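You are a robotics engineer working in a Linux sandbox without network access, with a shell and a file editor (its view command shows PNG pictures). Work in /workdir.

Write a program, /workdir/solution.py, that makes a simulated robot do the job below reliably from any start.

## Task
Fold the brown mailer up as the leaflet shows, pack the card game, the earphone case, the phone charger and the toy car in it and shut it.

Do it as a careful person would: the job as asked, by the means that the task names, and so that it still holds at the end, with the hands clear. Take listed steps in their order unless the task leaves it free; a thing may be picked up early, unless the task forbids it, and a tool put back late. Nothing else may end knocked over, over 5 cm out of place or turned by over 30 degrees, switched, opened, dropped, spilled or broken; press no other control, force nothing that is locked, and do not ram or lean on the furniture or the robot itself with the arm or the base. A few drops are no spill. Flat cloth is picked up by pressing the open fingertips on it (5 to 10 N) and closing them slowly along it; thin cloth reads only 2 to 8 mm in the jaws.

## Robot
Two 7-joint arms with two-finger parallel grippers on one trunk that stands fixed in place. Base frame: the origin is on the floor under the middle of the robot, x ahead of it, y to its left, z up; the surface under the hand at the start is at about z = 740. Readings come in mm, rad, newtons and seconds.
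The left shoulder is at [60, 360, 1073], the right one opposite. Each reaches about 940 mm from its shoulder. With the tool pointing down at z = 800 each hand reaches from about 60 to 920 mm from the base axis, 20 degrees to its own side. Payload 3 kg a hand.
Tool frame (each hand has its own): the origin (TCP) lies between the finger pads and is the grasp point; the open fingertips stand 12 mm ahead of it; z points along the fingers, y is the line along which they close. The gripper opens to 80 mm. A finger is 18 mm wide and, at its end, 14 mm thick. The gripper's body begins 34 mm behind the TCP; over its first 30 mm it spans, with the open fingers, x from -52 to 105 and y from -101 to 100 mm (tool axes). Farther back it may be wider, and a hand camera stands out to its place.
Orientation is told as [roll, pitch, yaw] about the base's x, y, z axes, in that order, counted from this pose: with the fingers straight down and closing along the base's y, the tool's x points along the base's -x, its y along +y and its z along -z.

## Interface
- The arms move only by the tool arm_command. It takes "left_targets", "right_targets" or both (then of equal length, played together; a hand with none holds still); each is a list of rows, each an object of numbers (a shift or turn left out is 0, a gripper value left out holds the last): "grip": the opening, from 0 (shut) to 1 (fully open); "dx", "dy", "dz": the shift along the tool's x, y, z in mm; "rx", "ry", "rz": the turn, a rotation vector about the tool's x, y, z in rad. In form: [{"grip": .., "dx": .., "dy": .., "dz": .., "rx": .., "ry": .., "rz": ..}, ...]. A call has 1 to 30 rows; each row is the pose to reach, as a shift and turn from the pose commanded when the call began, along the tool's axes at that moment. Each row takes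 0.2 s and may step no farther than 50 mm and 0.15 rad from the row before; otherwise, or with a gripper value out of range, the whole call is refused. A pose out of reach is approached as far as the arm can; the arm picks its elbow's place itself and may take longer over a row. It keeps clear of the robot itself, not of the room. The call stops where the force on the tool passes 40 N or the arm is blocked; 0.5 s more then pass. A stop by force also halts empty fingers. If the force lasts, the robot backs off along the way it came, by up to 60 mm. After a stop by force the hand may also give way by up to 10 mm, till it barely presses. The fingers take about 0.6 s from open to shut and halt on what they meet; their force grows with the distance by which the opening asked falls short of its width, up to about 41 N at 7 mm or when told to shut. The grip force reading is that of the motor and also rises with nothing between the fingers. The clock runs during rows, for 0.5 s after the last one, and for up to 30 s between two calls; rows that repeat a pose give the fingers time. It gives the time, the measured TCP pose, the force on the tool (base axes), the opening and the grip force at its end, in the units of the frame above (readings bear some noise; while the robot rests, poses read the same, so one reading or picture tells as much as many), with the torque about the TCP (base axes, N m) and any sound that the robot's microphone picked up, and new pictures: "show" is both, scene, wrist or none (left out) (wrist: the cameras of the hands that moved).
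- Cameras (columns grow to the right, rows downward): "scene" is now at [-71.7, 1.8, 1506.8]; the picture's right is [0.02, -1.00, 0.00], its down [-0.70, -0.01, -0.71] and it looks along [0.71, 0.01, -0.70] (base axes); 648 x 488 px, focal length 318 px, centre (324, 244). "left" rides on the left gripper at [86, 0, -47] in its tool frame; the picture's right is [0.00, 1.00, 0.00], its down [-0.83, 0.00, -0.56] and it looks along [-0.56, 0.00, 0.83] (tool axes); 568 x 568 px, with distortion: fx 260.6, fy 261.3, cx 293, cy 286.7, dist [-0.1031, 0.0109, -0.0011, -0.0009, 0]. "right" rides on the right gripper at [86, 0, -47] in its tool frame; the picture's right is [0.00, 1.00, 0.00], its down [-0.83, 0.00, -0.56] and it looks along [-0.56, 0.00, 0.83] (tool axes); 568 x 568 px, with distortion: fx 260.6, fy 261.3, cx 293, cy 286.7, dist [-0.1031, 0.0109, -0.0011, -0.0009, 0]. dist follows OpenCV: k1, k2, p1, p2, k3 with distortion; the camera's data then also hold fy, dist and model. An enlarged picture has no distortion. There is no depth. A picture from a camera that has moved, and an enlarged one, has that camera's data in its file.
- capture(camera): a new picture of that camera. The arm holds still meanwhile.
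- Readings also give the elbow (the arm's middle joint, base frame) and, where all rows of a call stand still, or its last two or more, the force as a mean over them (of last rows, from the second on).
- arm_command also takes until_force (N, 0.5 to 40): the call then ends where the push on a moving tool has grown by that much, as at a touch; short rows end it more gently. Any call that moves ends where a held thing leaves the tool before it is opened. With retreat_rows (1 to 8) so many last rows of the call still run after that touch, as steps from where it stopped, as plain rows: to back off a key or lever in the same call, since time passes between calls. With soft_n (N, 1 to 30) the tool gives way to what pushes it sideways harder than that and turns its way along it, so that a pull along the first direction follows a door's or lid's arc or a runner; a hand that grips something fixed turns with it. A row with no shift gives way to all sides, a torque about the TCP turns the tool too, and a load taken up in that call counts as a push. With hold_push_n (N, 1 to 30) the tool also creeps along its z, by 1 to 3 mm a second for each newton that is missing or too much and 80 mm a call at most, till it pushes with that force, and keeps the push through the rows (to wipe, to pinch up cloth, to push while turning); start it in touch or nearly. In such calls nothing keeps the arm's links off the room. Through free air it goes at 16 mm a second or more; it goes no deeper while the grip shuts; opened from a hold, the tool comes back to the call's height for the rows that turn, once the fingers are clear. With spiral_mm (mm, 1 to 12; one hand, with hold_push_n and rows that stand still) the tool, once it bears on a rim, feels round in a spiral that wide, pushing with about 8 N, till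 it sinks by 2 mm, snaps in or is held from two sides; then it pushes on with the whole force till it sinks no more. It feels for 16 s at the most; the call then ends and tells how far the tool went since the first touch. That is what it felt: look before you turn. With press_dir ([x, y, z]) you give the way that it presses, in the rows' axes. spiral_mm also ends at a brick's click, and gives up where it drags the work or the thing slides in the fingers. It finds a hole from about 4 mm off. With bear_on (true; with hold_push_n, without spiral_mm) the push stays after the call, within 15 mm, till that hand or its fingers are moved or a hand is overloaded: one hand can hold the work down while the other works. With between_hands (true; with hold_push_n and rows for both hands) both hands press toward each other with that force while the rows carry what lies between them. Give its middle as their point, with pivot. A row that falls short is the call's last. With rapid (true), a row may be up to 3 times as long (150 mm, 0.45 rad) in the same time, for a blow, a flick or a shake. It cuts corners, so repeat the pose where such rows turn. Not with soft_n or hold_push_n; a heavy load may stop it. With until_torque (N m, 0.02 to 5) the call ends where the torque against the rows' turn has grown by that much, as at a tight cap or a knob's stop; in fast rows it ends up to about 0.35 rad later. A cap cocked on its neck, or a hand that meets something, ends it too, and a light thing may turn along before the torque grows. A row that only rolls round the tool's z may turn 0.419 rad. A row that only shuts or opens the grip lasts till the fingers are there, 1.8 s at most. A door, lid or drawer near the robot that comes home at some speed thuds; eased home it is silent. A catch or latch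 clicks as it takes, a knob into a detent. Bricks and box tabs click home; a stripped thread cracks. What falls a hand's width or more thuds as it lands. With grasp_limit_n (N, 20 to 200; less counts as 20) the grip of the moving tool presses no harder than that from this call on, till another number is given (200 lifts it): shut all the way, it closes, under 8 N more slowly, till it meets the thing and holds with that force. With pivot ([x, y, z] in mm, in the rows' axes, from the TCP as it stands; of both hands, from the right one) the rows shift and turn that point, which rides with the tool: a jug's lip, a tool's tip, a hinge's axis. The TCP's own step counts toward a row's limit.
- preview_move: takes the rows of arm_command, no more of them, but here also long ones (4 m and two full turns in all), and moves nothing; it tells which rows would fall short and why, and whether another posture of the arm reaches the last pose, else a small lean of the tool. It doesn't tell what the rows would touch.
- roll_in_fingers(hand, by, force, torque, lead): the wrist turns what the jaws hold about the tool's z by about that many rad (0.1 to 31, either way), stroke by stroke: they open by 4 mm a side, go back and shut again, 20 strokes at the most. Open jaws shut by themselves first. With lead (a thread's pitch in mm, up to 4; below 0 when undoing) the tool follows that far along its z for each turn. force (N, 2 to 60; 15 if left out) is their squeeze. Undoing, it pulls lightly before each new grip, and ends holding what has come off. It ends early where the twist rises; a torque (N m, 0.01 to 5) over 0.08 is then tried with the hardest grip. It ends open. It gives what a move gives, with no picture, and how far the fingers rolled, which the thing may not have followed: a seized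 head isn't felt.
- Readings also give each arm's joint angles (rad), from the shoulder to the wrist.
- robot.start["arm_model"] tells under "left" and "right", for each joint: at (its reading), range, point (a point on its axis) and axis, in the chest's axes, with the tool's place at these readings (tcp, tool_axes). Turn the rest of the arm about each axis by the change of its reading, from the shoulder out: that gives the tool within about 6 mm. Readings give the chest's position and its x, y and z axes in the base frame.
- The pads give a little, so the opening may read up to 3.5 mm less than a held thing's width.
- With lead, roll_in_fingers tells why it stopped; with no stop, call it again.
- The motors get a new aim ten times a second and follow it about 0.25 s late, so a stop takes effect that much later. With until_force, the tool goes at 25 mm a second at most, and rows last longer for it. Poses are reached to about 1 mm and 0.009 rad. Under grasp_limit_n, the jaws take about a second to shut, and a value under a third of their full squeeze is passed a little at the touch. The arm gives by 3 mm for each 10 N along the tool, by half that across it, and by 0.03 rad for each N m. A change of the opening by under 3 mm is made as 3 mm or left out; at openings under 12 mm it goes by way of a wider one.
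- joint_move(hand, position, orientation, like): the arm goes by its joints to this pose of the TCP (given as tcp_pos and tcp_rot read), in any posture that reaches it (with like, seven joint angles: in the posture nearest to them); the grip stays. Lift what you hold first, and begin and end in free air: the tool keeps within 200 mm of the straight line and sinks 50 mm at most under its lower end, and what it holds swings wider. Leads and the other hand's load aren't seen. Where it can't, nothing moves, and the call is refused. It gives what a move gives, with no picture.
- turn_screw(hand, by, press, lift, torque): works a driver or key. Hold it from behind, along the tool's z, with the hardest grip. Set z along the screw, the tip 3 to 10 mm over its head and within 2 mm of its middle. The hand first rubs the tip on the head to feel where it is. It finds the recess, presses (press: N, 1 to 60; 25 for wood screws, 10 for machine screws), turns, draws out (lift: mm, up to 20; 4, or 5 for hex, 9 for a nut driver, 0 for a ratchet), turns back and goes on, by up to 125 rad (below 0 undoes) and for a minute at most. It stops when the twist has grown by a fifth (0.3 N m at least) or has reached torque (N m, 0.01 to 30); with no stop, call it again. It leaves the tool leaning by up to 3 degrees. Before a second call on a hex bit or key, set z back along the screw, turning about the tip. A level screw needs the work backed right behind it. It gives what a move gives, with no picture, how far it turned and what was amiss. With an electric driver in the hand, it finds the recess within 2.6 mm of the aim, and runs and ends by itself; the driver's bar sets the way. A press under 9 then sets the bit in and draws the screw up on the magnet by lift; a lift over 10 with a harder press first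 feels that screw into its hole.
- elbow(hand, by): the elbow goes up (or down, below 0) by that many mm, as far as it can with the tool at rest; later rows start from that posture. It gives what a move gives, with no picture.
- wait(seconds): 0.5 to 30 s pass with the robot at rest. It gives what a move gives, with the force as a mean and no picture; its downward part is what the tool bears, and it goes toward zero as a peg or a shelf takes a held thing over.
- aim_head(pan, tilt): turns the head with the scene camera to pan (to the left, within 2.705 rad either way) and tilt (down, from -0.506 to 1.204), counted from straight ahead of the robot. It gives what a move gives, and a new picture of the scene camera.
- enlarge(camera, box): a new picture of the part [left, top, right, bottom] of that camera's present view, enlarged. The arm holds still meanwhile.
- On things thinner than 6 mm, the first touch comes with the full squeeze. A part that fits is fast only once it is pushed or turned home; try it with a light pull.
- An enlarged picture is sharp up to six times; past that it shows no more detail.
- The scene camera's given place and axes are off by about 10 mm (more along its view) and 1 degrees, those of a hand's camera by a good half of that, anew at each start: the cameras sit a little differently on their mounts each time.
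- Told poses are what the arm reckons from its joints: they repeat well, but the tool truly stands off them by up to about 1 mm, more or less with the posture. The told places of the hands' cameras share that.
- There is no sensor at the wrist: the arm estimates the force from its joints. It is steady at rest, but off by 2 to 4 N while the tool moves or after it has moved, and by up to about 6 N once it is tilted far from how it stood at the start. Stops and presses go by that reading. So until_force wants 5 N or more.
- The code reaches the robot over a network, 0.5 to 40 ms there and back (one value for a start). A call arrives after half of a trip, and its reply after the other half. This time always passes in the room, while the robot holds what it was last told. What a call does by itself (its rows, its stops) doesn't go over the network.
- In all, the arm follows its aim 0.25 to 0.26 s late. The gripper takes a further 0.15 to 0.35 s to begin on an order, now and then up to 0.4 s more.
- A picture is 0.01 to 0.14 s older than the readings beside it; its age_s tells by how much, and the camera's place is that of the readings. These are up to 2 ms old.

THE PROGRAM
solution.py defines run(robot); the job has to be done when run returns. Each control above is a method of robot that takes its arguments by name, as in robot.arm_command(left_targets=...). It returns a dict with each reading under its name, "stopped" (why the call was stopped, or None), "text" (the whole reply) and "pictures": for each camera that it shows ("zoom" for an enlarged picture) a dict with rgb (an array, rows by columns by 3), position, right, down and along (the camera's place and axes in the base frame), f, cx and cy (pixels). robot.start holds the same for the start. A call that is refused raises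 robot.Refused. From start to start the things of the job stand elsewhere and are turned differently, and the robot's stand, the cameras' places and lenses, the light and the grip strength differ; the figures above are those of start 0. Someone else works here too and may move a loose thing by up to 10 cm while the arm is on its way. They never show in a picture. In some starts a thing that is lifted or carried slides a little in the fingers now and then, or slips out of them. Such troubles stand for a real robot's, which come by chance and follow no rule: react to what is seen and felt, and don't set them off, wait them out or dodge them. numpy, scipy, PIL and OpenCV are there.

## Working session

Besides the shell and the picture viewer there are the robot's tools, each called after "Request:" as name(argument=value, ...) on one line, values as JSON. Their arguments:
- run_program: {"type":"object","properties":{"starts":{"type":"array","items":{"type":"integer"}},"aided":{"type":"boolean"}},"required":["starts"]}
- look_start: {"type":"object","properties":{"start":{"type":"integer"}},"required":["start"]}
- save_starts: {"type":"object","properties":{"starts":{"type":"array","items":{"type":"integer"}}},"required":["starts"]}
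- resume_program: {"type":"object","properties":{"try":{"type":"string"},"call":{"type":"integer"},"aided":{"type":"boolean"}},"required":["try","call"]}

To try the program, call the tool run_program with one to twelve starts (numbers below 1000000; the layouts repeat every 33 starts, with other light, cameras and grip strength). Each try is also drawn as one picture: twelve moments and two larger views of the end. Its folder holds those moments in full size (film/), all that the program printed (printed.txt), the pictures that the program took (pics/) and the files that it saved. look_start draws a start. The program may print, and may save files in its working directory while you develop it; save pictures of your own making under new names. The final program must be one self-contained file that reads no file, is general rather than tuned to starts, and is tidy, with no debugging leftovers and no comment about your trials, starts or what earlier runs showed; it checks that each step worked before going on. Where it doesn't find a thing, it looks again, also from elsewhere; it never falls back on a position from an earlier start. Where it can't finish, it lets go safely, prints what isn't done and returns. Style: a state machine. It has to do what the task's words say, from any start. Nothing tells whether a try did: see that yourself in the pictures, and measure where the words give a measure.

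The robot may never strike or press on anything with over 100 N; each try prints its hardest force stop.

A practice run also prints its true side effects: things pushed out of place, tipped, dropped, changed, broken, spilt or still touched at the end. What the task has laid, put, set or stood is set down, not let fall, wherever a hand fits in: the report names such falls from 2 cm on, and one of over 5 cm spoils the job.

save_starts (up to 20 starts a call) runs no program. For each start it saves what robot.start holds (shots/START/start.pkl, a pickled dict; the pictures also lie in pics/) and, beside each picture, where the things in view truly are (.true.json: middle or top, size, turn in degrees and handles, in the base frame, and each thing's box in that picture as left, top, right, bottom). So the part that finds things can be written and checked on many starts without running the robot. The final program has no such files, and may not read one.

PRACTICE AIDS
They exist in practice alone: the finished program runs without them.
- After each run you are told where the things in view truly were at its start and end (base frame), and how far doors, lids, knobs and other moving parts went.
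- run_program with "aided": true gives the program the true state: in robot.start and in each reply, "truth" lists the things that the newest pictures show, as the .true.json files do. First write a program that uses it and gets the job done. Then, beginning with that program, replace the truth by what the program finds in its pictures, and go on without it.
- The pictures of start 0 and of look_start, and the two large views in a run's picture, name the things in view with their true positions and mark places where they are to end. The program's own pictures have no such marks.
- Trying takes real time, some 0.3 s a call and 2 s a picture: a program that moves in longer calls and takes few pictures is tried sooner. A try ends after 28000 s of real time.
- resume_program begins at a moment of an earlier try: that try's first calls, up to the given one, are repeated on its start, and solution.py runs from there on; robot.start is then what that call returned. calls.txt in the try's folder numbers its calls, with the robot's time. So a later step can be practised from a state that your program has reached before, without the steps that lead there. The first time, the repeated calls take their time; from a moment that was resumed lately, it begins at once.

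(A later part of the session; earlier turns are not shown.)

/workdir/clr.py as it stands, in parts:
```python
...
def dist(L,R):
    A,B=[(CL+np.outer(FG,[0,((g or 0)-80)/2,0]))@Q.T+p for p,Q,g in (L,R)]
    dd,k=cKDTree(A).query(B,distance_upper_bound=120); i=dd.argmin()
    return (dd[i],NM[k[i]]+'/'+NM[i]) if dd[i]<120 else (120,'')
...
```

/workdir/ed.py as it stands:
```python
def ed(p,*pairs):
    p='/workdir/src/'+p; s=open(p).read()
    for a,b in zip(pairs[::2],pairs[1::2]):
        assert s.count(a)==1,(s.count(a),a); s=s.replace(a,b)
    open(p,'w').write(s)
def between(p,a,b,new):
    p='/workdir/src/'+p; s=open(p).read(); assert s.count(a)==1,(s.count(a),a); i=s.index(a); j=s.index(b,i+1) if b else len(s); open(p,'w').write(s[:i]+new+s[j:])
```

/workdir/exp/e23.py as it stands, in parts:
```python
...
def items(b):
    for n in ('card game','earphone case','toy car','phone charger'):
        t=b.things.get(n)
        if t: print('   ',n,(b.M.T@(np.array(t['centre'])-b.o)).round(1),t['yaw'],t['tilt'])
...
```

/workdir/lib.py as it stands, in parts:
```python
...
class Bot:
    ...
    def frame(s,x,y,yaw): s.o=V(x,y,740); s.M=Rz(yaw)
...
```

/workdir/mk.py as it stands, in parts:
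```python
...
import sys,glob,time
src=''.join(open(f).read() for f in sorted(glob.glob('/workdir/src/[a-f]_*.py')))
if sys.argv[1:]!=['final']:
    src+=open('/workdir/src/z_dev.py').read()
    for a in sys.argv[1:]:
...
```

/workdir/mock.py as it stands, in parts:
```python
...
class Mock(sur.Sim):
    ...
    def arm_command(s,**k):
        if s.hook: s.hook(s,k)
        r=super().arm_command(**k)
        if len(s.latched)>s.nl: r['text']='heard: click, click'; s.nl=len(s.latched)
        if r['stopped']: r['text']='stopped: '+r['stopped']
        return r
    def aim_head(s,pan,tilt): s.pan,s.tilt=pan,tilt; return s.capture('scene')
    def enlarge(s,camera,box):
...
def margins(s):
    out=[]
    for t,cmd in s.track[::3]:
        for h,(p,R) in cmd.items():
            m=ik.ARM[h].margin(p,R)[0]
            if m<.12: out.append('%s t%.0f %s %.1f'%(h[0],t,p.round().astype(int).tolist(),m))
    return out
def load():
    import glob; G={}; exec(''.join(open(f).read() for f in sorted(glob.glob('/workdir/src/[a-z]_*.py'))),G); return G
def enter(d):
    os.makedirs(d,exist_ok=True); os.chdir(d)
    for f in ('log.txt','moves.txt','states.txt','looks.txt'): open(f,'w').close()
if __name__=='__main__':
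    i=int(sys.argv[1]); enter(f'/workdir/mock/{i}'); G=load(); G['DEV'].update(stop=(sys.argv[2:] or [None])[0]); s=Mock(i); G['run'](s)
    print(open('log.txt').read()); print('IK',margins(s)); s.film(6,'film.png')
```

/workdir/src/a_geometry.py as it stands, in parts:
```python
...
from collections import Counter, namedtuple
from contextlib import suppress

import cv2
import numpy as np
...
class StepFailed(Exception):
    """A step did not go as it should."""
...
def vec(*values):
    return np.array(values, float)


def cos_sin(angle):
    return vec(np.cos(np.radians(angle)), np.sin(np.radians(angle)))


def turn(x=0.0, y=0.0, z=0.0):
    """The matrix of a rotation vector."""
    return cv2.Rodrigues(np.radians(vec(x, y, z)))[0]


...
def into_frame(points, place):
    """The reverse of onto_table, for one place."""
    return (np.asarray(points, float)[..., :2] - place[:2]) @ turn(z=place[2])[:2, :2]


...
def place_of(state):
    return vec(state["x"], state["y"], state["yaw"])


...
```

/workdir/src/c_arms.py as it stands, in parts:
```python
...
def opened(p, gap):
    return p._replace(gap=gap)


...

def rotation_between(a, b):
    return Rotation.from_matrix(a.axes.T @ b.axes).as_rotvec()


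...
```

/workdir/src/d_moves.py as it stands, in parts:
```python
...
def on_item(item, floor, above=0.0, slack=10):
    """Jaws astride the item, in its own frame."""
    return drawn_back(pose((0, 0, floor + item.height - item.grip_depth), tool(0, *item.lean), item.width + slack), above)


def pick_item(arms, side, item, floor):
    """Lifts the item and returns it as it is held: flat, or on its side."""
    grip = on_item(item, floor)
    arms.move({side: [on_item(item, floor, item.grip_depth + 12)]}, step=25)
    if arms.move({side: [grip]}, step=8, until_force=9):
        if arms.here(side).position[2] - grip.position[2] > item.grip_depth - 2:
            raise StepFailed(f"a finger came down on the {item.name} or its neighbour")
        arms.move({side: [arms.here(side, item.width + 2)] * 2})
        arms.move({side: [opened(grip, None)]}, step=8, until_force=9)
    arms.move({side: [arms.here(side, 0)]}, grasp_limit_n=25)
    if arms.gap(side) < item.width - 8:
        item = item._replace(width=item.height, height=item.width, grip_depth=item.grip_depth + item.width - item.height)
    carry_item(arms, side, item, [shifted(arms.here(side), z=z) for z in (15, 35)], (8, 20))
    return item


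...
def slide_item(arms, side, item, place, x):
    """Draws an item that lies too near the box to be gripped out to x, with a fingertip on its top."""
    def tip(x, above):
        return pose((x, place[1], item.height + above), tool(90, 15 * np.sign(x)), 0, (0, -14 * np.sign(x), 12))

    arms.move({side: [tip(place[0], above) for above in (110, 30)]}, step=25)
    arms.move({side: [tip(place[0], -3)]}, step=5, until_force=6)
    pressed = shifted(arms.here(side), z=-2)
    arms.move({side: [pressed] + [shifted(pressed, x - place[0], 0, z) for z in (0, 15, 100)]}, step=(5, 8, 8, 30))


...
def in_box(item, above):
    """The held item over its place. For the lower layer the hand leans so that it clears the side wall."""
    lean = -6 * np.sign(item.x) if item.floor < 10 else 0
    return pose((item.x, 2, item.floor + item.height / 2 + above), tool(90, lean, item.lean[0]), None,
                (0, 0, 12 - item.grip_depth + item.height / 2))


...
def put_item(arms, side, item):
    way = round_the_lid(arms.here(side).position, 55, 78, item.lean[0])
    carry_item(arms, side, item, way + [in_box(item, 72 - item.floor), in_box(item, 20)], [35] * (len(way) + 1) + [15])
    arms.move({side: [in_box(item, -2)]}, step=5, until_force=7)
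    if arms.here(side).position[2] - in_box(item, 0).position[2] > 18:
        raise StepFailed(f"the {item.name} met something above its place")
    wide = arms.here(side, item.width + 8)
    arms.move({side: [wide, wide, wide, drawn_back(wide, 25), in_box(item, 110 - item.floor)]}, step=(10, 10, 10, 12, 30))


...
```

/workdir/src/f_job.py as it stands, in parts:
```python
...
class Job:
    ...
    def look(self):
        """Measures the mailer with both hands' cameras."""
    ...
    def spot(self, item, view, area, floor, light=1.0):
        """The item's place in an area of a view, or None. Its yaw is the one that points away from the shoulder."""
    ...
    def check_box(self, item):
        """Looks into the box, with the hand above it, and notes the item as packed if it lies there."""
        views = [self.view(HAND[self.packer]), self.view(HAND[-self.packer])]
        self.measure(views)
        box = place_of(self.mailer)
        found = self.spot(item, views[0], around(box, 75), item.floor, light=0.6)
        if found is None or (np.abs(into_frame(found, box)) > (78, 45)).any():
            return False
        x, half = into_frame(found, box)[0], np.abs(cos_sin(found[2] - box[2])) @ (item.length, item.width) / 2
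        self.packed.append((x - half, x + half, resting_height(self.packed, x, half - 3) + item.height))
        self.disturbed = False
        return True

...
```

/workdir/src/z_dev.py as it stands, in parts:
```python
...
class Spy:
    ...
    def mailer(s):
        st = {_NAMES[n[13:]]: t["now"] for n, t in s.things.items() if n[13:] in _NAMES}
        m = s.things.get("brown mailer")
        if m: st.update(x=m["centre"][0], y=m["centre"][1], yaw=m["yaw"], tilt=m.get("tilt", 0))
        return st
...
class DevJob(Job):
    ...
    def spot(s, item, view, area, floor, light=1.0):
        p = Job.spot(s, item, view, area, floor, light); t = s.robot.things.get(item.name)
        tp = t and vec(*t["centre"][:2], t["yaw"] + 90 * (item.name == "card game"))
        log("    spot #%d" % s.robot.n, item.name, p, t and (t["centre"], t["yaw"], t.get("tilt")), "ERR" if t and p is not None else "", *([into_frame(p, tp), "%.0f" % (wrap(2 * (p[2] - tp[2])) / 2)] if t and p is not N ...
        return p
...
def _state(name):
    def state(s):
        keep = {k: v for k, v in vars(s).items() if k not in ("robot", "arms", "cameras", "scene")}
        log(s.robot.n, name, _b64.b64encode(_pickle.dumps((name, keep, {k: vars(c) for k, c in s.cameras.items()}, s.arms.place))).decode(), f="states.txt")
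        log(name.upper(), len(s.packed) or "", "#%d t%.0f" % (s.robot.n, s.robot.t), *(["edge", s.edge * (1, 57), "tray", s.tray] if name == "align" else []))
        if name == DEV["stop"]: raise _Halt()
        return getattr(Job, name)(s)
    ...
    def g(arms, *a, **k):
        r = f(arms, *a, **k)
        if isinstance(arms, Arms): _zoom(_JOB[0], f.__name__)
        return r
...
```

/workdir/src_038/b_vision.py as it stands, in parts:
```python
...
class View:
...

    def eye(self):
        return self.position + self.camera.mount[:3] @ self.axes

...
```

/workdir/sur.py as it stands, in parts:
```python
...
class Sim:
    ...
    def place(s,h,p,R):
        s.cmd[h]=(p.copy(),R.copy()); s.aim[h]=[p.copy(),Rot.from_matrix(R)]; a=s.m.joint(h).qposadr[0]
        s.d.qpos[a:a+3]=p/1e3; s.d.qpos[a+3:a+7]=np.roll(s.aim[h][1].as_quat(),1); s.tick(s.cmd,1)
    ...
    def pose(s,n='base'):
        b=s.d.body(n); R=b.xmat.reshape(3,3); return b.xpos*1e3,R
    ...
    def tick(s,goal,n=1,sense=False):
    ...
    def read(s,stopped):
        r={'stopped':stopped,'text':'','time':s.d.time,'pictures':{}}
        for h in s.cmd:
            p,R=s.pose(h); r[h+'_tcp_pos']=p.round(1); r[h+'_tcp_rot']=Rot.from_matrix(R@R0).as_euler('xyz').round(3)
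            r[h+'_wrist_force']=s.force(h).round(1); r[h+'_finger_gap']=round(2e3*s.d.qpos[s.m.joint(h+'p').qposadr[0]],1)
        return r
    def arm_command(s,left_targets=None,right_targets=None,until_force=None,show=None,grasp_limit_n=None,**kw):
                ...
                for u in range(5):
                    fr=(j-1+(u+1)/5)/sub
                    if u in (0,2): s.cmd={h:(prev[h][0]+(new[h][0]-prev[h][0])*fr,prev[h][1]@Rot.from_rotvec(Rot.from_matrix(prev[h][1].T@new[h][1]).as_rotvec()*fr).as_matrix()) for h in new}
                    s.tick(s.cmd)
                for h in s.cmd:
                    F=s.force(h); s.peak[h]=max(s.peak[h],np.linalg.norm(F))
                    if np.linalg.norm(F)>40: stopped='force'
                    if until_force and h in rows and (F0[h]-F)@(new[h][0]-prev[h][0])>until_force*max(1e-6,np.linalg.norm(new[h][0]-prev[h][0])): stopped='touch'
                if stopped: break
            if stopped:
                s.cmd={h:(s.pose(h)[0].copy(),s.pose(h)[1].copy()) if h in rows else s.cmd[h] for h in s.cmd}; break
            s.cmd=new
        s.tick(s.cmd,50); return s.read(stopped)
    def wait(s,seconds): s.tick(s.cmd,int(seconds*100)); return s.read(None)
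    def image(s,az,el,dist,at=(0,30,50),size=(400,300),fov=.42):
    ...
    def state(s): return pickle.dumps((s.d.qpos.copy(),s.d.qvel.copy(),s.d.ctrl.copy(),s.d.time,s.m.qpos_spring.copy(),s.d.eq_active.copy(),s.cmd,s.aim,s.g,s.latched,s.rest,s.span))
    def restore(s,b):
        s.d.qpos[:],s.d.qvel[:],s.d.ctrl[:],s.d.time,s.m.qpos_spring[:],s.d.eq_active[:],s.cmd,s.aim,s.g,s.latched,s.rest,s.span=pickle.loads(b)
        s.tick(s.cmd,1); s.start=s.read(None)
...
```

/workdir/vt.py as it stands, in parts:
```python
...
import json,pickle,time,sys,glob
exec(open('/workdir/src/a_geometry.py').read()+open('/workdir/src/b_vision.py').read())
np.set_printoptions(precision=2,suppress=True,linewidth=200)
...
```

```bash
cd /workdir && grep -n "def state\|def restore" -A4 sur.py | cut -c1-300; python - <<'E'
s=open('sur.py').read()
s=s.replace("""                if stopped: break
            if stopped:
                s.cmd={h:(s.pose(h)[0].copy(),s.pose(h)[1].copy()) if h in rows else s.cmd[h] for h in s.cmd}; break""","""                stopped=stopped or s.trip(rows)
                if stopped: break
            if stopped:
                s.cmd={h:(s.pose(h)[0].copy(),s.pose(h)[1].copy()) if h in rows or stopped=='force' else s.cmd[h] for h in s.cmd}; s.row=k+1; break""")
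s=s.replace("    def wait(s,seconds)","    def trip(s,rows): return None\n    def wait(s,seconds)")
s=s.replace("            r[h+'_wrist_force']=","            r[h+'_joint angles']=[0,.3,.3,2,0,1,-1]; r[h+'_grasp_force']=abs(s.d.actuator_force[s.m.actuator(h).id])/2\n            r[h+'_wrist_force']=")
open('sur.py','w').write(s)
s=open('mock.py').read()
s=s.replace("r['text']='stopped: '+r['stopped']","r['text']='stopped in row %d: '%s.row+{'force':'the force passed its limit','touch':'touch','slip':'the held thing left the tool'}[r['stopped']]")
s=s.replace("    def aim_head(","""    slips={}
    def trip(s,rows):
        for n,x in list(s.slips.items()):
            p,_=s.pose(n); q,R=s.pose(); loc=(p-q)@R
            if p[2]>780 and abs(loc[0])<x:
                del s.slips[n]; h=next(iter(rows)); g=s.g[h]; s.g[h]=80; s.tick(s.cmd,25); s.g[h]=g; s.tick(s.cmd,30); return 'slip'
    def aim_head(""")
s=s.replace("""G['run'](s)
""","""G['run'](s); pickle.dump((s.state(),open('states.txt').read().splitlines()[-1]),open(f'/workdir/mock/{i}_{G["DEV"]["stop"]}.pkl','wb'))
""")
open('mock.py','w').write(s)
E
nproc; for i in 16 6 1; do (timeout 560 python mock.py $i pack > mock/$i.out 2>&1 &) ; done; sleep 150; for i in 16 6 1; do echo == $i; cut -c1-190 mock/$i.out | head -50; done
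```

```text
199:    def state(s): return pickle.dumps((s.d.qpos.copy(),s.d.qvel.copy(),s.d.ctrl.copy(),s.d.time,s.m.qpos_spring.copy(),s.d.eq_active.copy(),s.cmd,s.aim,s.g,s.latched,s.rest,s.span))
200:    def restore(s,b):
201-        s.d.qpos[:],s.d.qvel[:],s.d.ctrl[:],s.d.time,s.m.qpos_spring[:],s.d.eq_active[:],s.cmd,s.aim,s.g,s.latched,s.rest,s.span=pickle.loads(b)
202-        s.tick(s.cmd,1); s.start=s.read(None)
203-    def truth(s):
204-        p,R=s.pose(); a=s.ang()
2
== 16
halted
SURVEY  #0 t0
ALIGN  #8 t6 edge [426.   -0.3] tray [646.  -4.  20.]
    look #17 t16 ok 1.00 cpu0.4 x=535 y=324 yaw=-57 | ERR -0.1 0.1 0.0 
    look #25 t29 ok 1.00 cpu0.1 x=491 y=244 yaw=-12 | ERR -0.2 -0.5 0.3 
    look #33 t38 ok 1.00 cpu0.1 x=460 y=222 | ERR 0.0 0.0 0.1 
FRONT  #33 t38
ALIGN  #33 t38 edge [426.   -0.3] tray [646.  -4.  20.]
      touch left.pilot>right.pilot:3 right.pilot>left.pilot:3
    look #43 t57 ok 0.89 cpu0.5 front=82 x=460 y=223 | ERR 0.0 0.1 0.1 
BACK  #43 t57
ALIGN  #43 t57 edge [426.   -0.3] tray [646.  -4.  20.]
      touch left.box>tuck:10 left.box>lid:3 left.box>Lw:2 right.pilot>tuck:3 right.box>lid:5 right.box>tuck:2
    look #56 t95 ok 0.86 cpu0.6 front=79 back=86 lid=-12 x=465 y=210 | ERR 1.3 -0.1 0.3 Lbaea=-10
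LEFT_SIDE  #56 t95
    station [ 567.1  330.  -100. ] tray [646.  -4.  20.]
    look #67 t114 ok 0.98 cpu0.1 front=82 back=70 lid=-16 x=567 y=332 yaw=-100 | ERR -0.2 -0.1 0.1 
    fold_ears #76 t138 g30/2 front=89 back=83 lid=-16 Lfrea=92 Lbaea=84 x=570 y=333 yaw=-100
      TXT 79 ['heard: click, click']
    roll_side #80 t149 g9/2 front=90 back=84 lid=-13 Lfrea=90 Lbaea=91 Lwa=89 Lto=90 Linwa=90 x=568 y=332 yaw=-100
    look #87 t156 ok 0.93 cpu0.1 front=85 back=84 lid=-12 Lfrea=90 Lbaea=91 Lwa=90 Lto=90 Linwa=90 x=566 y=332 yaw=-100 | ERR 0.1 0.2 -0.0 Lto=-8 Linwa=8
RIGHT_SIDE  #87 t156
    station [ 527.1  300.  -115. ] tray [646.  -4.  20.]
    look #98 t170 ok 0.94 cpu0.1 front=85 back=84 lid=-12 Lfrea=90 Lbaea=91 Lwa=90 Lto=90 Linwa=90 x=526 y=301 yaw=-115 | ERR -0.1 0.3 -0.1 Lto=-8 Linwa=8
      TXT 105 ['stopped in row 3: touch']
      touch right.box>Rw:6 right.box>lid:1
    fold_ears #107 t194 g2/30 front=88 back=90 lid=-19 Lfrea=90 Lbaea=89 Lwa=90 Lto=90 Linwa=90 Rfrea=92 Rbaea=89 Rwi=4 x=530 y=298 yaw=-114
      TXT 110 ['heard: click, click']
    roll_side #111 t205 g2/9 front=89 back=88 lid=-19 Lfrea=90 Lbaea=89 Lwa=90 Lto=90 Linwa=90 Rfrea=90 Rbaea=89 Rwa=90 Rto=90 Rinwa=90 Rwi=4 x=528 y=300 yaw=-115
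    look #118 t214 ok 0.98 cpu0.1 front=85 back=87 lid=-19 Lfrea=90 Lbaea=89 Lwa=90 Lto=90 Linwa=90 Rfrea=90 Rbaea=89 Rwa=90 Rto=90 Rinwa=90 Rwi=4 x=528 y=300 yaw=-115 | ERR -0.5 0.2 -0.1 Lt
PACK  #118 t214

IK []
== 6
halted
SURVEY  #0 t0
ALIGN  #8 t5 edge [475.   -0.3] tray [ 714. -252.  140.]
    look #17 t17 ok 1.00 cpu0.1 x=528 y=142 yaw=10 | ERR 0.1 0.1 0.1 
    look #25 t26 ok 1.00 cpu0.1 x=510 y=149 yaw=3 | ERR 0.2 0.1 0.1 
FRONT  #25 t26
ALIGN  #25 t26 edge [475.   -0.3] tray [ 714. -252.  140.]
      touch left.pilot>right.pilot:3 right.pilot>left.pilot:3
    look #35 t45 ok 1.00 cpu0.3 front=82 x=510 y=150 yaw=3 | ERR 0.2 0.1 0.1 
BACK  #35 t45
ALIGN  #35 t45 edge [475.   -0.3] tray [ 714. -252.  140.]
      touch left.box>tuck:9 left.box>lid:2 left.box>Lw:2 right.pilot>tuck:2 right.box>lid:6 right.box>tuck:2
    look #48 t82 ok 0.92 cpu0.7 front=79 back=86 lid=-12 x=516 y=137 yaw=4 | ERR 0.5 0.1 0.3 Lbaea=-8
LEFT_SIDE  #48 t82
    station [566.1 100.  -95. ] tray [ 714. -252.  140.]
    look #59 t101 ok 0.97 cpu0.1 front=82 back=71 lid=-16 x=566 y=102 yaw=-94 | ERR 0.1 0.2 0.0 
    fold_ears #68 t125 g30/2 front=89 back=83 lid=-16 Lfrea=92 Lbaea=84 x=569 y=102 yaw=-95
      TXT 71 ['heard: click, click']
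    roll_side #72 t136 g9/2 front=90 back=84 lid=-13 Lfrea=90 Lbaea=91 Lwa=89 Lto=90 Linwa=90 x=568 y=102 yaw=-95
    look #79 t143 ok 0.94 cpu0.1 front=85 back=84 lid=-12 Lfrea=90 Lbaea=91 Lwa=90 Lto=90 Linwa=90 x=567 y=102 yaw=-95 | ERR 0.0 0.4 0.0 Lto=-8 Linwa=8
RIGHT_SIDE  #79 t143
    station [566.1 170.  -85. ] tray [ 714. -252.  140.]
    look #90 t158 ok 0.95 cpu0.1 front=85 back=84 lid=-12 Lfrea=90 Lbaea=91 Lwa=90 Lto=90 Linwa=90 x=565 y=169 yaw=-85 | ERR -0.0 0.5 -0.0 Lto=-8 Linwa=8
      TXT 97 ['stopped in row 3: touch']
      touch right.box>Rw:6 right.box>lid:1
    fold_ears #99 t181 g2/30 front=88 back=90 lid=-20 Lfrea=90 Lbaea=89 Lwa=90 Lto=90 Linwa=90 Rfrea=92 Rbaea=90 Rwi=4 x=570 y=169 yaw=-84
      TXT 102 ['heard: click, click']
    roll_side #103 t192 g2/9 front=89 back=88 lid=-19 Lfrea=90 Lbaea=89 Lwa=90 Lto=90 Linwa=90 Rfrea=90 Rbaea=90 Rwa=90 Rto=90 Rinwa=90 Rwi=4 x=567 y=170 yaw=-85
    look #110 t200 ok 1.00 cpu0.1 front=85 back=88 lid=-19 Lfrea=90 Lbaea=89 Lwa=90 Lto=90 Linwa=90 Rfrea=90 Rbaea=90 Rwa=90 Rto=90 Rinwa=90 Rwi=4 x=567 y=170 yaw=-85 | ERR -0.2 0.2 0.0 Lto=
PACK  #110 t200

IK []
== 1
halted
SURVEY  #0 t0
ALIGN  #8 t6 edge [429.   0.] tray [ 650. -152.  116.]
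    look #17 t17 ok 1.00 cpu0.4 x=546 y=174 yaw=-63 | ERR -0.3 0.1 0.0 
    look #25 t29 ok 1.00 cpu0.4 x=511 y=169 yaw=-28 | ERR -0.1 -0.0 0.0 
    look #33 t38 ok 1.00 cpu0.1 x=480 y=157 yaw=-10 | ERR -0.0 -0.0 0.1 
    look #41 t48 ok 1.00 cpu0.1 x=465 y=151 | ERR 0.0 0.0 0.0 
FRONT  #41 t48
ALIGN  #41 t48 edge [429.   0.] tray [ 650. -152.  116.]
      touch left.pilot>right.pilot:3 right.pilot>left.pilot:3
    look #51 t67 ok 0.97 cpu0.4 front=82 x=465 y=152 | ERR 0.1 0.0 0.1 
BACK  #51 t67
ALIGN  #51 t67 edge [429.   0.] tray [ 650. -152.  116.]
      touch left.box>tuck:10 left.box>lid:6 left.box>Lw:2 right.pilot>tuck:3 right.box>lid:6 right.box>tuck:2
    look #64 t104 ok 0.93 cpu0.4 front=79 back=86 lid=-11 x=470 y=139 | ERR 0.7 -0.1 0.3 
LEFT_SIDE  #64 t104
    station [561. 160. -95.] tray [ 650. -152.  116.]
    look #75 t123 ok 0.95 cpu0.1 front=82 back=71 lid=-16 x=561 y=162 yaw=-95 | ERR -0.1 0.0 0.0 
    fold_ears #84 t147 g30/2 front=89 back=83 lid=-17 Lfrea=92 Lbaea=84 x=564 y=163 yaw=-95
      TXT 87 ['heard: click, click']
    roll_side #88 t158 g9/2 front=90 back=84 lid=-14 Lfrea=90 Lbaea=91 Lwa=89 Lto=90 Linwa=90 x=561 y=162 yaw=-95
    look #95 t165 ok 0.93 cpu0.1 front=85 back=84 lid=-12 Lfrea=90 Lbaea=91 Lwa=90 Lto=90 Linwa=90 x=560 y=162 yaw=-95 | ERR -0.0 0.4 -0.0 Lto=-8 Linwa=8
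RIGHT_SIDE  #95 t165
    station [561. 300. -85.] tray [ 650. -152.  116.]
    look #106 t180 ok 0.95 cpu0.1 front=85 back=84 lid=-13 Lfrea=90 Lbaea=91 Lwa=90 Lto=90 Linwa=90 x=560 y=299 yaw=-85 | ERR -0.2 0.5 -0.1 Lto=-8 Linwa=8
      TXT 113 ['stopped in row 2: touch']
      touch right.box>Rw:6
    fold_ears #115 t203 g2/30 front=88 back=90 lid=-21 Lfrea=90 Lbaea=89 Lwa=90 Lto=90 Linwa=90 Rfrea=92 Rbaea=90 Rwi=4 x=565 y=299 yaw=-84
      TXT 118 ['heard: click, click']
    roll_side #119 t214 g2/9 front=89 back=88 lid=-21 Lfrea=90 Lbaea=89 Lwa=90 Lto=90 Linwa=90 Rfrea=90 Rbaea=90 Rwa=90 Rto=90 Rinwa=90 Rwi=4 x=562 y=300 yaw=-85
    look #126 t222 ok 1.00 cpu0.1 front=85 back=88 lid=-21 Lfrea=90 Lbaea=89 Lwa=90 Lto=90 Linwa=90 Rfrea=90 Rbaea=90 Rwa=90 Rto=90 Rinwa=90 Rwi=4 x=562 y=300 yaw=-85 | ERR -0.3 0.1 -0.0 Lto
PACK  #126 t222

IK ['r t50 [392, 14, 747] 0.1', 'r t51 [392, 23, 729] 0.1', 'r t52 [392, 32, 732] 0.1']
```

```bash
cd /workdir && cat > clr2.py <<'E'
"""hand-hand clearance of the final code's steps"""
import clr,mock,numpy as np
def clearance(G,*steps,**start):
    c={-1:G['pose']((-400,0,200),G['tool'](0),0),1:G['pose']((400,0,200),G['tool'](180),0)}; out=[]
    class A:
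        clicks=0
        def move(s,ways,step=0,**k):
            best=(999,)
            for i in range(max(map(len,ways.values()))):
                new=dict(c)
                for h,w in ways.items(): w=w[min(i,len(w)-1)]; new[h]=w._replace(gap=c[h].gap if w.gap is None else w.gap)
                for f in (.5,1):
                    mix=lambda h:(c[h][0]*(1-f)+new[h][0]*f,c[h][1]@G['turn'](*np.degrees(G['rotation_between'](c[h],new[h]))*f),new[h][2])
                    best=min(best,clr.dist(mix(-1),mix(1))+(i,))
                c.update(new)
            out.append('%.0f %s@%d'%best if best[0]<60 else '-')
        def wait(s,t): pass
        def here(s,h,gap=None): return c[h]._replace(gap=gap)
    for f,*a in steps: f(A(),*a)
    return out
def build(*pairs):
    import glob; s=''.join(open(f).read() for f in sorted(glob.glob('/workdir/src/[a-f]_*.py')))
    for a,b in zip(pairs[::2],pairs[1::2]): assert a in s,a; s=s.replace(a,b)
    G={}; exec(s,G); return G
E
python - <<'E'
from clr2 import *
for y,x,l in ((21,52,18),(6,52,18),(6,52,28),(6,60,28),(4,62,29),(0,62,29)):
    G=build('pose((52, 6, z)',f'pose(({x}, {y}, z)','(100, 170), (30, 18)',f'(100, 170), (30, {l})'); print(y,x,l,clearance(G,(G['fold_front'],)))
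print(clearance(G,(G['fold_back'],)))
E
```

```text
21 52 18 ['-', '4 pilot/pilot@13', '7 pilot/pilot@0', '-']
6 52 18 ['-', '1 pilot/pilot@13', '1 pilot/pilot@0', '-']
6 52 28 ['-', '5 pilot/pilot@13', '8 pilot/pilot@0', '-']
6 60 28 ['-', '1 pilot/pilot@13', '4 pilot/pilot@0', '-']
4 62 29 ['-', '1 pilot/pilot@13', '4 pilot/pilot@0', '-']
0 62 29 ['-', '2 pilot/pilot@13', '1 pilot/pilot@0', '-']
['-', '-', '-', '37 box/box@4', '4 box/tipp@4', '-', '-']
```

```bash
cd /workdir && python - <<'E'
from clr2 import *
for y,x,l in ((6,40,28),(6,30,28),(6,20,28),(8,30,30),(8,22,30),(10,30,24)):
    G=build('pose((52, 6, z)',f'pose(({x}, {y}, z)','(100, 170), (30, 18)',f'(100, 170), (30, {l})'); print(y,x,l,clearance(G,(G['fold_front'],)))
E
```

```text
6 40 28 ['-', '10 pilot/pilot@13', '13 pilot/pilot@0', '-']
6 30 28 ['-', '12 box/palm@13', '14 box/palm@0', '-']
6 20 28 ['-', '12 box/palm@13', '13 pilot/box@0', '-']
8 30 30 ['-', '15 box/palm@13', '17 box/palm@0', '-']
8 22 30 ['-', '15 box/palm@13', '17 box/palm@0', '-']
10 30 24 ['-', '14 box/palm@13', '16 box/palm@0', '-']
```

```bash
cd /workdir && python - <<'E'
from ed import *
ed('d_moves.py','pose((52, 6, z)','pose((30, 7, z)','(100, 170), (30, 18)','(100, 170), (30, 28)')
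E
cat > slip.py <<'E'
import sys,pickle,mock
from mock import *
i=int(sys.argv[1]); tag=sys.argv[2]; slips=eval(sys.argv[3]); st,line=pickle.load(open(f'/workdir/mock/{i}_pack.pkl','rb'))
enter(f'/workdir/mock/{i}{tag}'); G=load(); G['DEV'].update(stop='shut',resume=(0,line.split()[2])); s=Mock(i); s.restore(st); s.nl=2; s.start['truth']=[]
s.slips={dict(g='card game',e='earphone case',c='toy car',p='phone charger')[k]:v for k,v in slips.items()}
G['run'](s); print(open('log.txt').read()); q,R=s.pose()
for n in s.P['items']: p,Q=s.pose(n); print(n,((p-q)@R).round(),round(np.degrees(np.arccos(min(1,Q[2,2])))))
print('IK',margins(s))
E
(python slip.py 6 a "dict(g=60,e=125,c=170)" > mock/a.out 2>&1 &); python slip.py 16 b "dict(g=115,c=85,p=250)" > mock/b.out 2>&1; sleep 20; for t in a b; do sed 's/Lfrea.*x=/x=/; s/^    look.*ok.*/look/' mock/$t.out | grep -v "^look\|^    failed" | cut -c1-150; done
```

```text
Traceback (most recent call last):
  File "<string>", line 1557, in run
  File "<string>", line 1083, in run
  File "<string>", line 1537, in state
AttributeError: Can't get local object 'run.<locals>.<lambda>'

Traceback (most recent call last):
  File "<string>", line 1557, in run
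  File "<string>", line 1083, in run
  File "<string>", line 1537, in state
AttributeError: Can't get local object 'run.<locals>.<lambda>'


card game [428. 174.  12.] 0
earphone case [371. 116.  14.] 0
phone charger [435.  45.  14.] 0
toy car [498.  99.  13.] 0
IK []
Traceback (most recent call last):
  File "<string>", line 1557, in run
  File "<string>", line 1083, in run
  File "<string>", line 1537, in state
AttributeError: Can't get local object 'run.<locals>.<lambda>'

Traceback (most recent call last):
  File "<string>", line 1557, in run
  File "<string>", line 1083, in run
  File "<string>", line 1537, in state
AttributeError: Can't get local object 'run.<locals>.<lambda>'


card game [162. 229.  12.] 0
earphone case [218. 173.  14.] 0
phone charger [291. 235.  14.] 0
toy car [236. 299.  13.] 0
IK []
```

```bash
cd /workdir && python - <<'E'
from ed import *
ed('z_dev.py','("robot", "arms", "cameras", "scene")','("robot", "arms", "cameras", "scene", "survey")')
E
cat > sh.sh <<'E'
#!/bin/bash
for t in "$@"; do sed 's/Lfrea.*x=/x=/; s/^    look.*ok.*/look/; s/<run_path>.//; s/    spot #[0-9]* \([a-z]* [a-z]*\) \(\[[^]]*\]\|None\).*/  \1 \2/' mock/$t.out | grep -v "^look\|^    failed\|: touch'\]$" | cut -c1-150; echo; done
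E
chmod +x sh.sh; (python slip.py 6 a "dict(g=60,e=125,c=170)" > mock/a.out 2>&1 &); python slip.py 16 b "dict(g=115,c=85,p=250)" > mock/b.out 2>&1; sleep 20; ./sh.sh a b
```

```text
halted
PACK  #0 t200
    station [566.9 170.  -85.1] tray [ 714. -252.  140.]
  card game [ 776.9 -242.4   44. ]
  earphone case [ 716.1 -190.    46. ]
  toy car [ 708.6 -316.6   54. ]
  phone charger [ 649.5 -259.9   40. ]
  card game [ 777.3 -241.2   44. ]
      TXT 10 ['stopped in row 23: the held thing left the tool']
  card game [565.5 204.7   4. ]
PACK 1 #18 t226
  earphone case [ 715.7 -188.8   44. ]
      TXT 26 ['stopped in row 18: the held thing left the tool']
  earphone case [572.  136.3   6. ]
PACK 2 #33 t249
  toy car [ 709.8 -317.    56. ]
      TXT 41 ['stopped in row 20: the held thing left the tool']
  toy car [566.3 203.8   4. ]
PACK 3 #48 t274
  phone charger [ 649.1 -259.5   40. ]
  phone charger [573.7 137.8   4. ]
SHUT 4 #67 t295

card game [-35.   1.  10.] 0
earphone case [34.  1. 11.] 0
phone charger [33.  2. 31.] 0
toy car [-34.   1.  28.] 0
IK []

halted
PACK  #0 t214
    station [567.1 320.  -90. ] tray [646.  -4.  20.]
  card game [668.9  58.  -76. ]
  earphone case [594.   31.3 -76. ]
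  toy car [700.6 -39.4 -68. ]
  phone charger [621.5 -62.7 -82. ]
  card game [668.5  57.6 -76. ]
      TXT 22 ['stopped in row 21: the held thing left the tool']
      touch left.palm>Lt:1
  card game [568.7 353.6   0. ]
PACK 1 #29 t259
  earphone case [594.4  28.4 -76. ]
  earphone case [568.7 284.5   2. ]
PACK 2 #43 t279
  toy car [700.2 -38.2 -64. ]
      TXT 51 ['stopped in row 22: the held thing left the tool']
  toy car [569.5 352.8   0. ]
PACK 3 #58 t302
  phone charger [621.1 -63.1 -82. ]
      TXT 66 ['stopped in row 18: the held thing left the tool']
  phone charger [567.9 286.2   2. ]
SHUT 4 #78 t332

card game [-35.   2.  10.] 0
earphone case [34.  0. 11.] 0
phone charger [33.  1. 31.] 0
toy car [-34.   3.  28.] 0
IK []
```

```bash
cd /workdir && python - <<'E'
s=open('mock.py').read()
a=s.index("del s.slips[n];"); b=s.index("return 'slip'")
s=s[:a]+"del s.slips[n]; b=s.m.body(n); s.d.qpos[s.m.jnt_qposadr[b.jntadr[0]]+2]-=.016; s.tick(s.cmd,15); "+s[b:]
open('mock.py','w').write(s)
E
(python slip.py 6 a "dict(g=60,e=125,c=170)" > mock/a.out 2>&1 &); python slip.py 16 b "dict(g=115,c=85,p=250)" > mock/b.out 2>&1; sleep 30; ./sh.sh a b
```

```text
Trouble with packing the four things: the card game is not between the fingers
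Trouble with packing the four things: the earphone case is not between the fingers
Trouble with packing the four things: the earphone case met something above its place
Trouble with packing the four things: the toy car is not between the fingers
Trouble with packing the four things: the toy car met something above its place
Trouble with packing the four things: a hand keeps being stopped in row 9: the force passed its limit
halted
PACK  #0 t200
    station [566.9 170.  -85.1] tray [ 714. -252.  140.]
  card game [ 776.9 -242.4   44. ]
  earphone case [ 716.1 -190.    46. ]
  toy car [ 708.6 -316.6   54. ]
  phone charger [ 649.5 -259.9   40. ]
  card game [ 777.3 -241.2   44. ]
      TXT 10 ['stopped in row 23: the held thing left the tool']
    FAILED StepFailed: the card game is not between the fingers
PACK  #19 t224
  card game [568.  133.9   6. ]
PACK 1 #25 t231
  earphone case [ 715.7 -188.8   44. ]
      TXT 33 ['stopped in row 18: the held thing left the tool']
    FAILED StepFailed: the earphone case is not between the fingers
PACK 1 #41 t251
  earphone case None
  earphone case None
  toy car [ 708.6 -316.6   54. ]
  phone charger [ 649.5 -259.9   38. ]
  earphone case None
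  toy car [ 708.6 -316.6   54. ]
  phone charger [ 649.5 -259.9   38. ]
  earphone case [567.8  47.8   8. ]
  toy car None
  phone charger None
  earphone case None
  toy car [ 708.6 -316.6   54. ]
  phone charger [ 649.5 -259.9   38. ]
  earphone case None
  toy car [ 708.6 -316.6   54. ]
  phone charger [ 649.5 -259.9   38. ]
  earphone case [571.1  18.6   8. ]
  toy car None
  phone charger None
  earphone case [573.2  19.8  12. ]
    FAILED StepFailed: the earphone case met something above its place
PACK 1 #78 t297
  earphone case [575.4 168.7  -2. ]
PACK 2 #84 t305
  toy car [ 708.6 -317.4   54. ]
  phone charger [ 649.5 -259.9   40. ]
  toy car [ 709.1 -317.8   56. ]
      TXT 94 ['stopped in row 23: the held thing left the tool']
    FAILED StepFailed: the toy car is not between the fingers
PACK 2 #102 t329
  toy car None
  toy car None
  phone charger [ 649.5 -259.9   38. ]
  toy car None
  phone charger [ 649.5 -259.9   38. ]
  toy car [563.2  72.3  -4. ]
  phone charger None
  toy car [562.1  72.7  -4. ]
      TXT 121 ['stopped in row 1: the force passed its limit']
    FAILED StepFailed: the toy car met something above its place
    look #130 t361 LOST 0.07 cpu1.1 front=85 back=85 lid=-16 x=575 y=281 yaw=-87 | ERR -0.1 -63.7 -4.5 Lto=-8 Linwa=8 Rto=-8 Rinwa=8 y=-64 yaw=-4
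PACK 2 #136 t364
  toy car [622.4 240.7  -8. ]
PACK 3 #142 t372
  phone charger [ 649.5 -259.9   40. ]
  phone charger [ 649.1 -259.5   40. ]
      TXT 152 ['stopped in row 26: the force passed its limit']
      TXT 153 ['stopped in row 3: the force passed its limit']
      TXT 154 ['stopped in row 5: the force passed its limit']
      TXT 155 ['stopped in row 9: the force passed its limit']
    FAILED StepFailed: a hand keeps being stopped in row 9: the force passed its limit
PACK 3 #164 t401
  phone charger [578.3 290.4   4. ]
SHUT 4 #175 t412

card game [43. -4. 10.] 0
earphone case [42. -3. 28.] 0
phone charger [-9.  2. 11.] 0
toy car [31.  2. 48.] 0
IK ['r t368 [574, 276, 1005] -1.0', 'r t368 [575, 315, 948] -1.0', 'r t369 [575, 315, 866] -1.0', 'r t386 [577, 288, 817] -1.0', 'r t387 [577, 288, 78

Trouble with packing the four things: the card game is not between the fingers
Trouble with packing the four things: the toy car is not between the fingers
Trouble with packing the four things: the phone charger is not between the fingers
Trouble with packing the four things: a finger came down on the phone charger or its neighbour
Trouble with packing the four things: a finger came down on the phone charger or its neighbour
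Trouble with packing the four things: a finger came down on the phone charger or its neighbour
Trouble with packing the four things: a finger came down on the phone charger or its neighbour
Not done: packing the four things, shutting the lid
PACK  #0 t214
    station [567.1 320.  -90. ] tray [646.  -4.  20.]
  card game [668.9  58.  -76. ]
  earphone case [594.   31.3 -76. ]
  toy car [700.6 -39.4 -68. ]
  phone charger [621.5 -62.7 -82. ]
  card game [668.5  57.6 -76. ]
      TXT 22 ['stopped in row 21: the held thing left the tool']
    FAILED StepFailed: the card game is not between the fingers
PACK  #30 t256
  card game None
  card game None
  earphone case [594.   31.3 -76. ]
  toy car [700.6 -39.4 -68. ]
  phone charger [621.5 -62.7 -82. ]
  card game [555.6 207.   -2. ]
  earphone case [594.   31.3 -74. ]
  toy car [700.6 -39.4 -68. ]
  phone charger [621.5 -62.7 -82. ]
  card game None
  earphone case [594.   31.3 -76. ]
  toy car [700.6 -39.4 -68. ]
  phone charger [621.5 -62.7 -82. ]
  card game [554.8 177.9  -2. ]
  earphone case [594.   31.3 -74. ]
  toy car [700.6 -39.4 -68. ]
  phone charger [621.5 -62.7 -82. ]
  card game [556.1 180.8  -2. ]
  card game [570.5 362.   -2. ]
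PACK 1 #59 t296
  earphone case [593.6  29.2 -76. ]
  earphone case [569.7 295.4  -2. ]
PACK 2 #73 t316
  toy car [701.8 -41.4 -64. ]
      TXT 81 ['stopped in row 22: the held thing left the tool']
    FAILED StepFailed: the toy car is not between the fingers
PACK 2 #89 t336
  toy car [562.5 304.4   6. ]
PACK 3 #95 t346
  phone charger [621.1 -63.1 -82. ]
      TXT 103 ['stopped in row 19: the held thing left the tool']
    FAILED StepFailed: the phone charger is not between the fingers
PACK 3 #111 t367
  phone charger [487.6 247.3  18. ]
  phone charger None
  phone charger [553.2 121.2  -4. ]
  phone charger [568.4 119.1  -8. ]
  phone charger [566.1 118.7  -8. ]
    FAILED StepFailed: a finger came down on the phone charger or its neighbour
PACK 3 #134 t391
  phone charger [487.6 247.2  18. ]
  phone charger None
  phone charger [553.2 121.2  -4. ]
  phone charger [568.4 120.  -10. ]
  phone charger [566.1 118.   -8. ]
    FAILED StepFailed: a finger came down on the phone charger or its neighbour
PACK 3 #157 t415
  phone charger [487.6 247.3  18. ]
  phone charger None
  phone charger [553.2 121.2  -4. ]
  phone charger [568.4 119.2 -10. ]
  phone charger [566.1 118.   -8. ]
    FAILED StepFailed: a finger came down on the phone charger or its neighbour
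PACK 3 #180 t439
  phone charger [487.5 247.3  18. ]
  phone charger None
  phone charger [553.2 121.2  -4. ]
  phone charger [568.4 120.  -10. ]
  phone charger [566.1 118.   -8. ]
    FAILED StepFailed: a finger came down on the phone charger or its neighbour

card game [-31.   1.  10.] 0
earphone case [34.  1. 11.] 0
phone charger [210. -10.  17.] 90
toy car [23. -5. 31.] 180
IK []
```

```bash
cd /workdir && python - <<'E'
from ed import *
between('d_moves.py','    grip = on_item(item, floor)\n','    arms.move({side: [arms.here(side, 0)]}, grasp','''    grip = on_item(item, floor)
    for slack in (10, 34):
        arms.move({side: [on_item(item, floor, 45, slack)] * 2}, step=14)
        arms.move({side: [opened(grip, None)]}, step=8, until_force=9)
        short = arms.here(side).position[2] - grip.position[2]
        if short < item.grip_depth - 2:
            break
    else:
        raise StepFailed(f"a finger came down on the {item.name} or its neighbour")
    if short > 2:
        arms.move({side: [arms.here(side, item.width + 2)] * 2})
        arms.move({side: [opened(grip, None)]}, step=8, until_force=9)
''')
ed('d_moves.py','''way + [in_box(item, 72 - item.floor), in_box(item, 20)], [35] * (len(way) + 1) + [15])''','''way + [in_box(item, 72 - item.floor)], 35)''',
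'position[2] > 18:','position[2] > 30:','''    lean = -6 * np.sign(item.x) if item.floor < 10 else 0''','''    lean = -6 * np.sign(item.x) if item.floor < 10 and abs(item.x) > 20 else 0''',
'for above in (110, 30)]}, step=25)','for above in (110, 40)]}, step=(25, 14))')
ed('b_vision.py','''    def eye(self):''','''    def in_frame(self, place):
        """The same view for use with x and y in a thing's frame."""
        view = copy(self)
        view.position, view.axes = vec(*into_frame(self.position, place), self.position[2]), self.axes @ turn(z=place[2])
        return view

    def eye(self):''')
ed('a_geometry.py','from contextlib import suppress\n','from contextlib import suppress\nfrom copy import copy\n')
between('f_job.py','        box = place_of(self.mailer)\n        found = self.spot(item, views[0]','        self.packed.append','''        found = self.spot(item, views[0].in_frame(place_of(self.mailer)), (-72, 72, -30, 30), item.floor, light=0.6)
        if found is None:
            return False
        x, half = found[0], np.abs(cos_sin(found[2])) @ (item.length, item.width) / 2
''')
ed('z_dev.py','''        tp = t and''','''        if light < 1:
            t = t and dict(t, centre=into_frame(vec(*t["centre"]), place_of(s.mailer)).round().tolist() + t["centre"][2:], yaw=round(t["yaw"] - s.mailer["yaw"]))
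        tp = t and''')
E
(python slip.py 6 a "dict(g=60,e=125,c=170)" > mock/a.out 2>&1 &); python slip.py 16 b "dict(g=115,c=85,p=250)" > mock/b.out 2>&1; sleep 20; ./sh.sh a b | grep -v "None$\|^Trouble"
```

```text
Not done: packing the four things, shutting the lid
PACK  #0 t214
    station [567.1 320.  -90. ] tray [646.  -4.  20.]
  card game [668.9  58.  -76. ]
  earphone case [594.   31.3 -76. ]
  toy car [700.6 -39.4 -68. ]
  phone charger [621.5 -62.7 -82. ]
  card game [668.5  57.6 -76. ]
      TXT 22 ['stopped in row 21: the held thing left the tool']
    FAILED StepFailed: the card game is not between the fingers
PACK  #30 t257
  earphone case [594.   31.3 -76. ]
  toy car [700.6 -39.4 -68. ]
  phone charger [621.5 -62.7 -82. ]
  card game [555.7 206.2  -2. ]
  earphone case [594.   31.3 -74. ]
  toy car [700.6 -39.4 -68. ]
  phone charger [621.5 -62.7 -82. ]
  earphone case [594.   31.3 -76. ]
  toy car [700.6 -39.4 -68. ]
  phone charger [621.5 -62.7 -82. ]
  card game [555.6 177.9  -2. ]
  earphone case [594.   31.3 -74. ]
  toy car [700.6 -39.4 -68. ]
  phone charger [621.5 -62.7 -82. ]
  card game [556.  181.6  -2. ]
  card game [-32.5   1.2 -90. ]
PACK 1 #59 t299
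  earphone case [594.4  28.4 -74. ]
  earphone case [ 34.2   1.3 -92. ]
PACK 2 #73 t321
  toy car [700.2 -38.2 -64. ]
      TXT 81 ['stopped in row 22: the held thing left the tool']
    FAILED StepFailed: the toy car is not between the fingers
PACK 2 #89 t343
  toy car [ 67.5  -7.9 -90. ]
PACK 3 #95 t353
  phone charger [621.1 -63.1 -82. ]
      TXT 103 ['stopped in row 19: the held thing left the tool']
    FAILED StepFailed: the phone charger is not between the fingers
PACK 3 #111 t374
  phone charger [554.  121.3  -6. ]
  phone charger [554.  121.3  -6. ]
  phone charger [554.  121.3  -6. ]
  phone charger [554.  121.3  -6. ]
  phone charger [554.  121.3  -6. ]
  phone charger [554.  121.3  -6. ]
    FAILED StepFailed: the phone charger does not stay in sight
PACK 3 #160 t420
  phone charger [554.  121.3  -6. ]
  phone charger [554.  121.3  -6. ]
  phone charger [554.  121.3  -6. ]
  phone charger [554.  121.3  -6. ]
  phone charger [554.  121.3  -6. ]
  phone charger [554.  121.3  -6. ]
    FAILED StepFailed: the phone charger does not stay in sight
PACK 3 #209 t465
  phone charger [554.  121.3  -6. ]
  phone charger [554.  121.3  -6. ]
  phone charger [554.  121.3  -6. ]
  phone charger [554.  121.3  -6. ]
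  phone charger [554.  121.3  -6. ]
  phone charger [554.  121.3  -6. ]
    FAILED StepFailed: the phone charger does not stay in sight
PACK 3 #258 t510
  phone charger [554.  121.3  -6. ]
  phone charger [554.  121.3  -6. ]
  phone charger [554.  121.3  -6. ]
  phone charger [554.  121.3  -6. ]
  phone charger [554.  121.3  -6. ]
  phone charger [554.  121.3  -6. ]
    FAILED StepFailed: the phone charger does not stay in sight

card game [-33.   2.  10.] 0
earphone case [34.  1. 11.] 0
phone charger [210.  -9.  17.] 90
toy car [75. -4. 16.] 90
IK []
```

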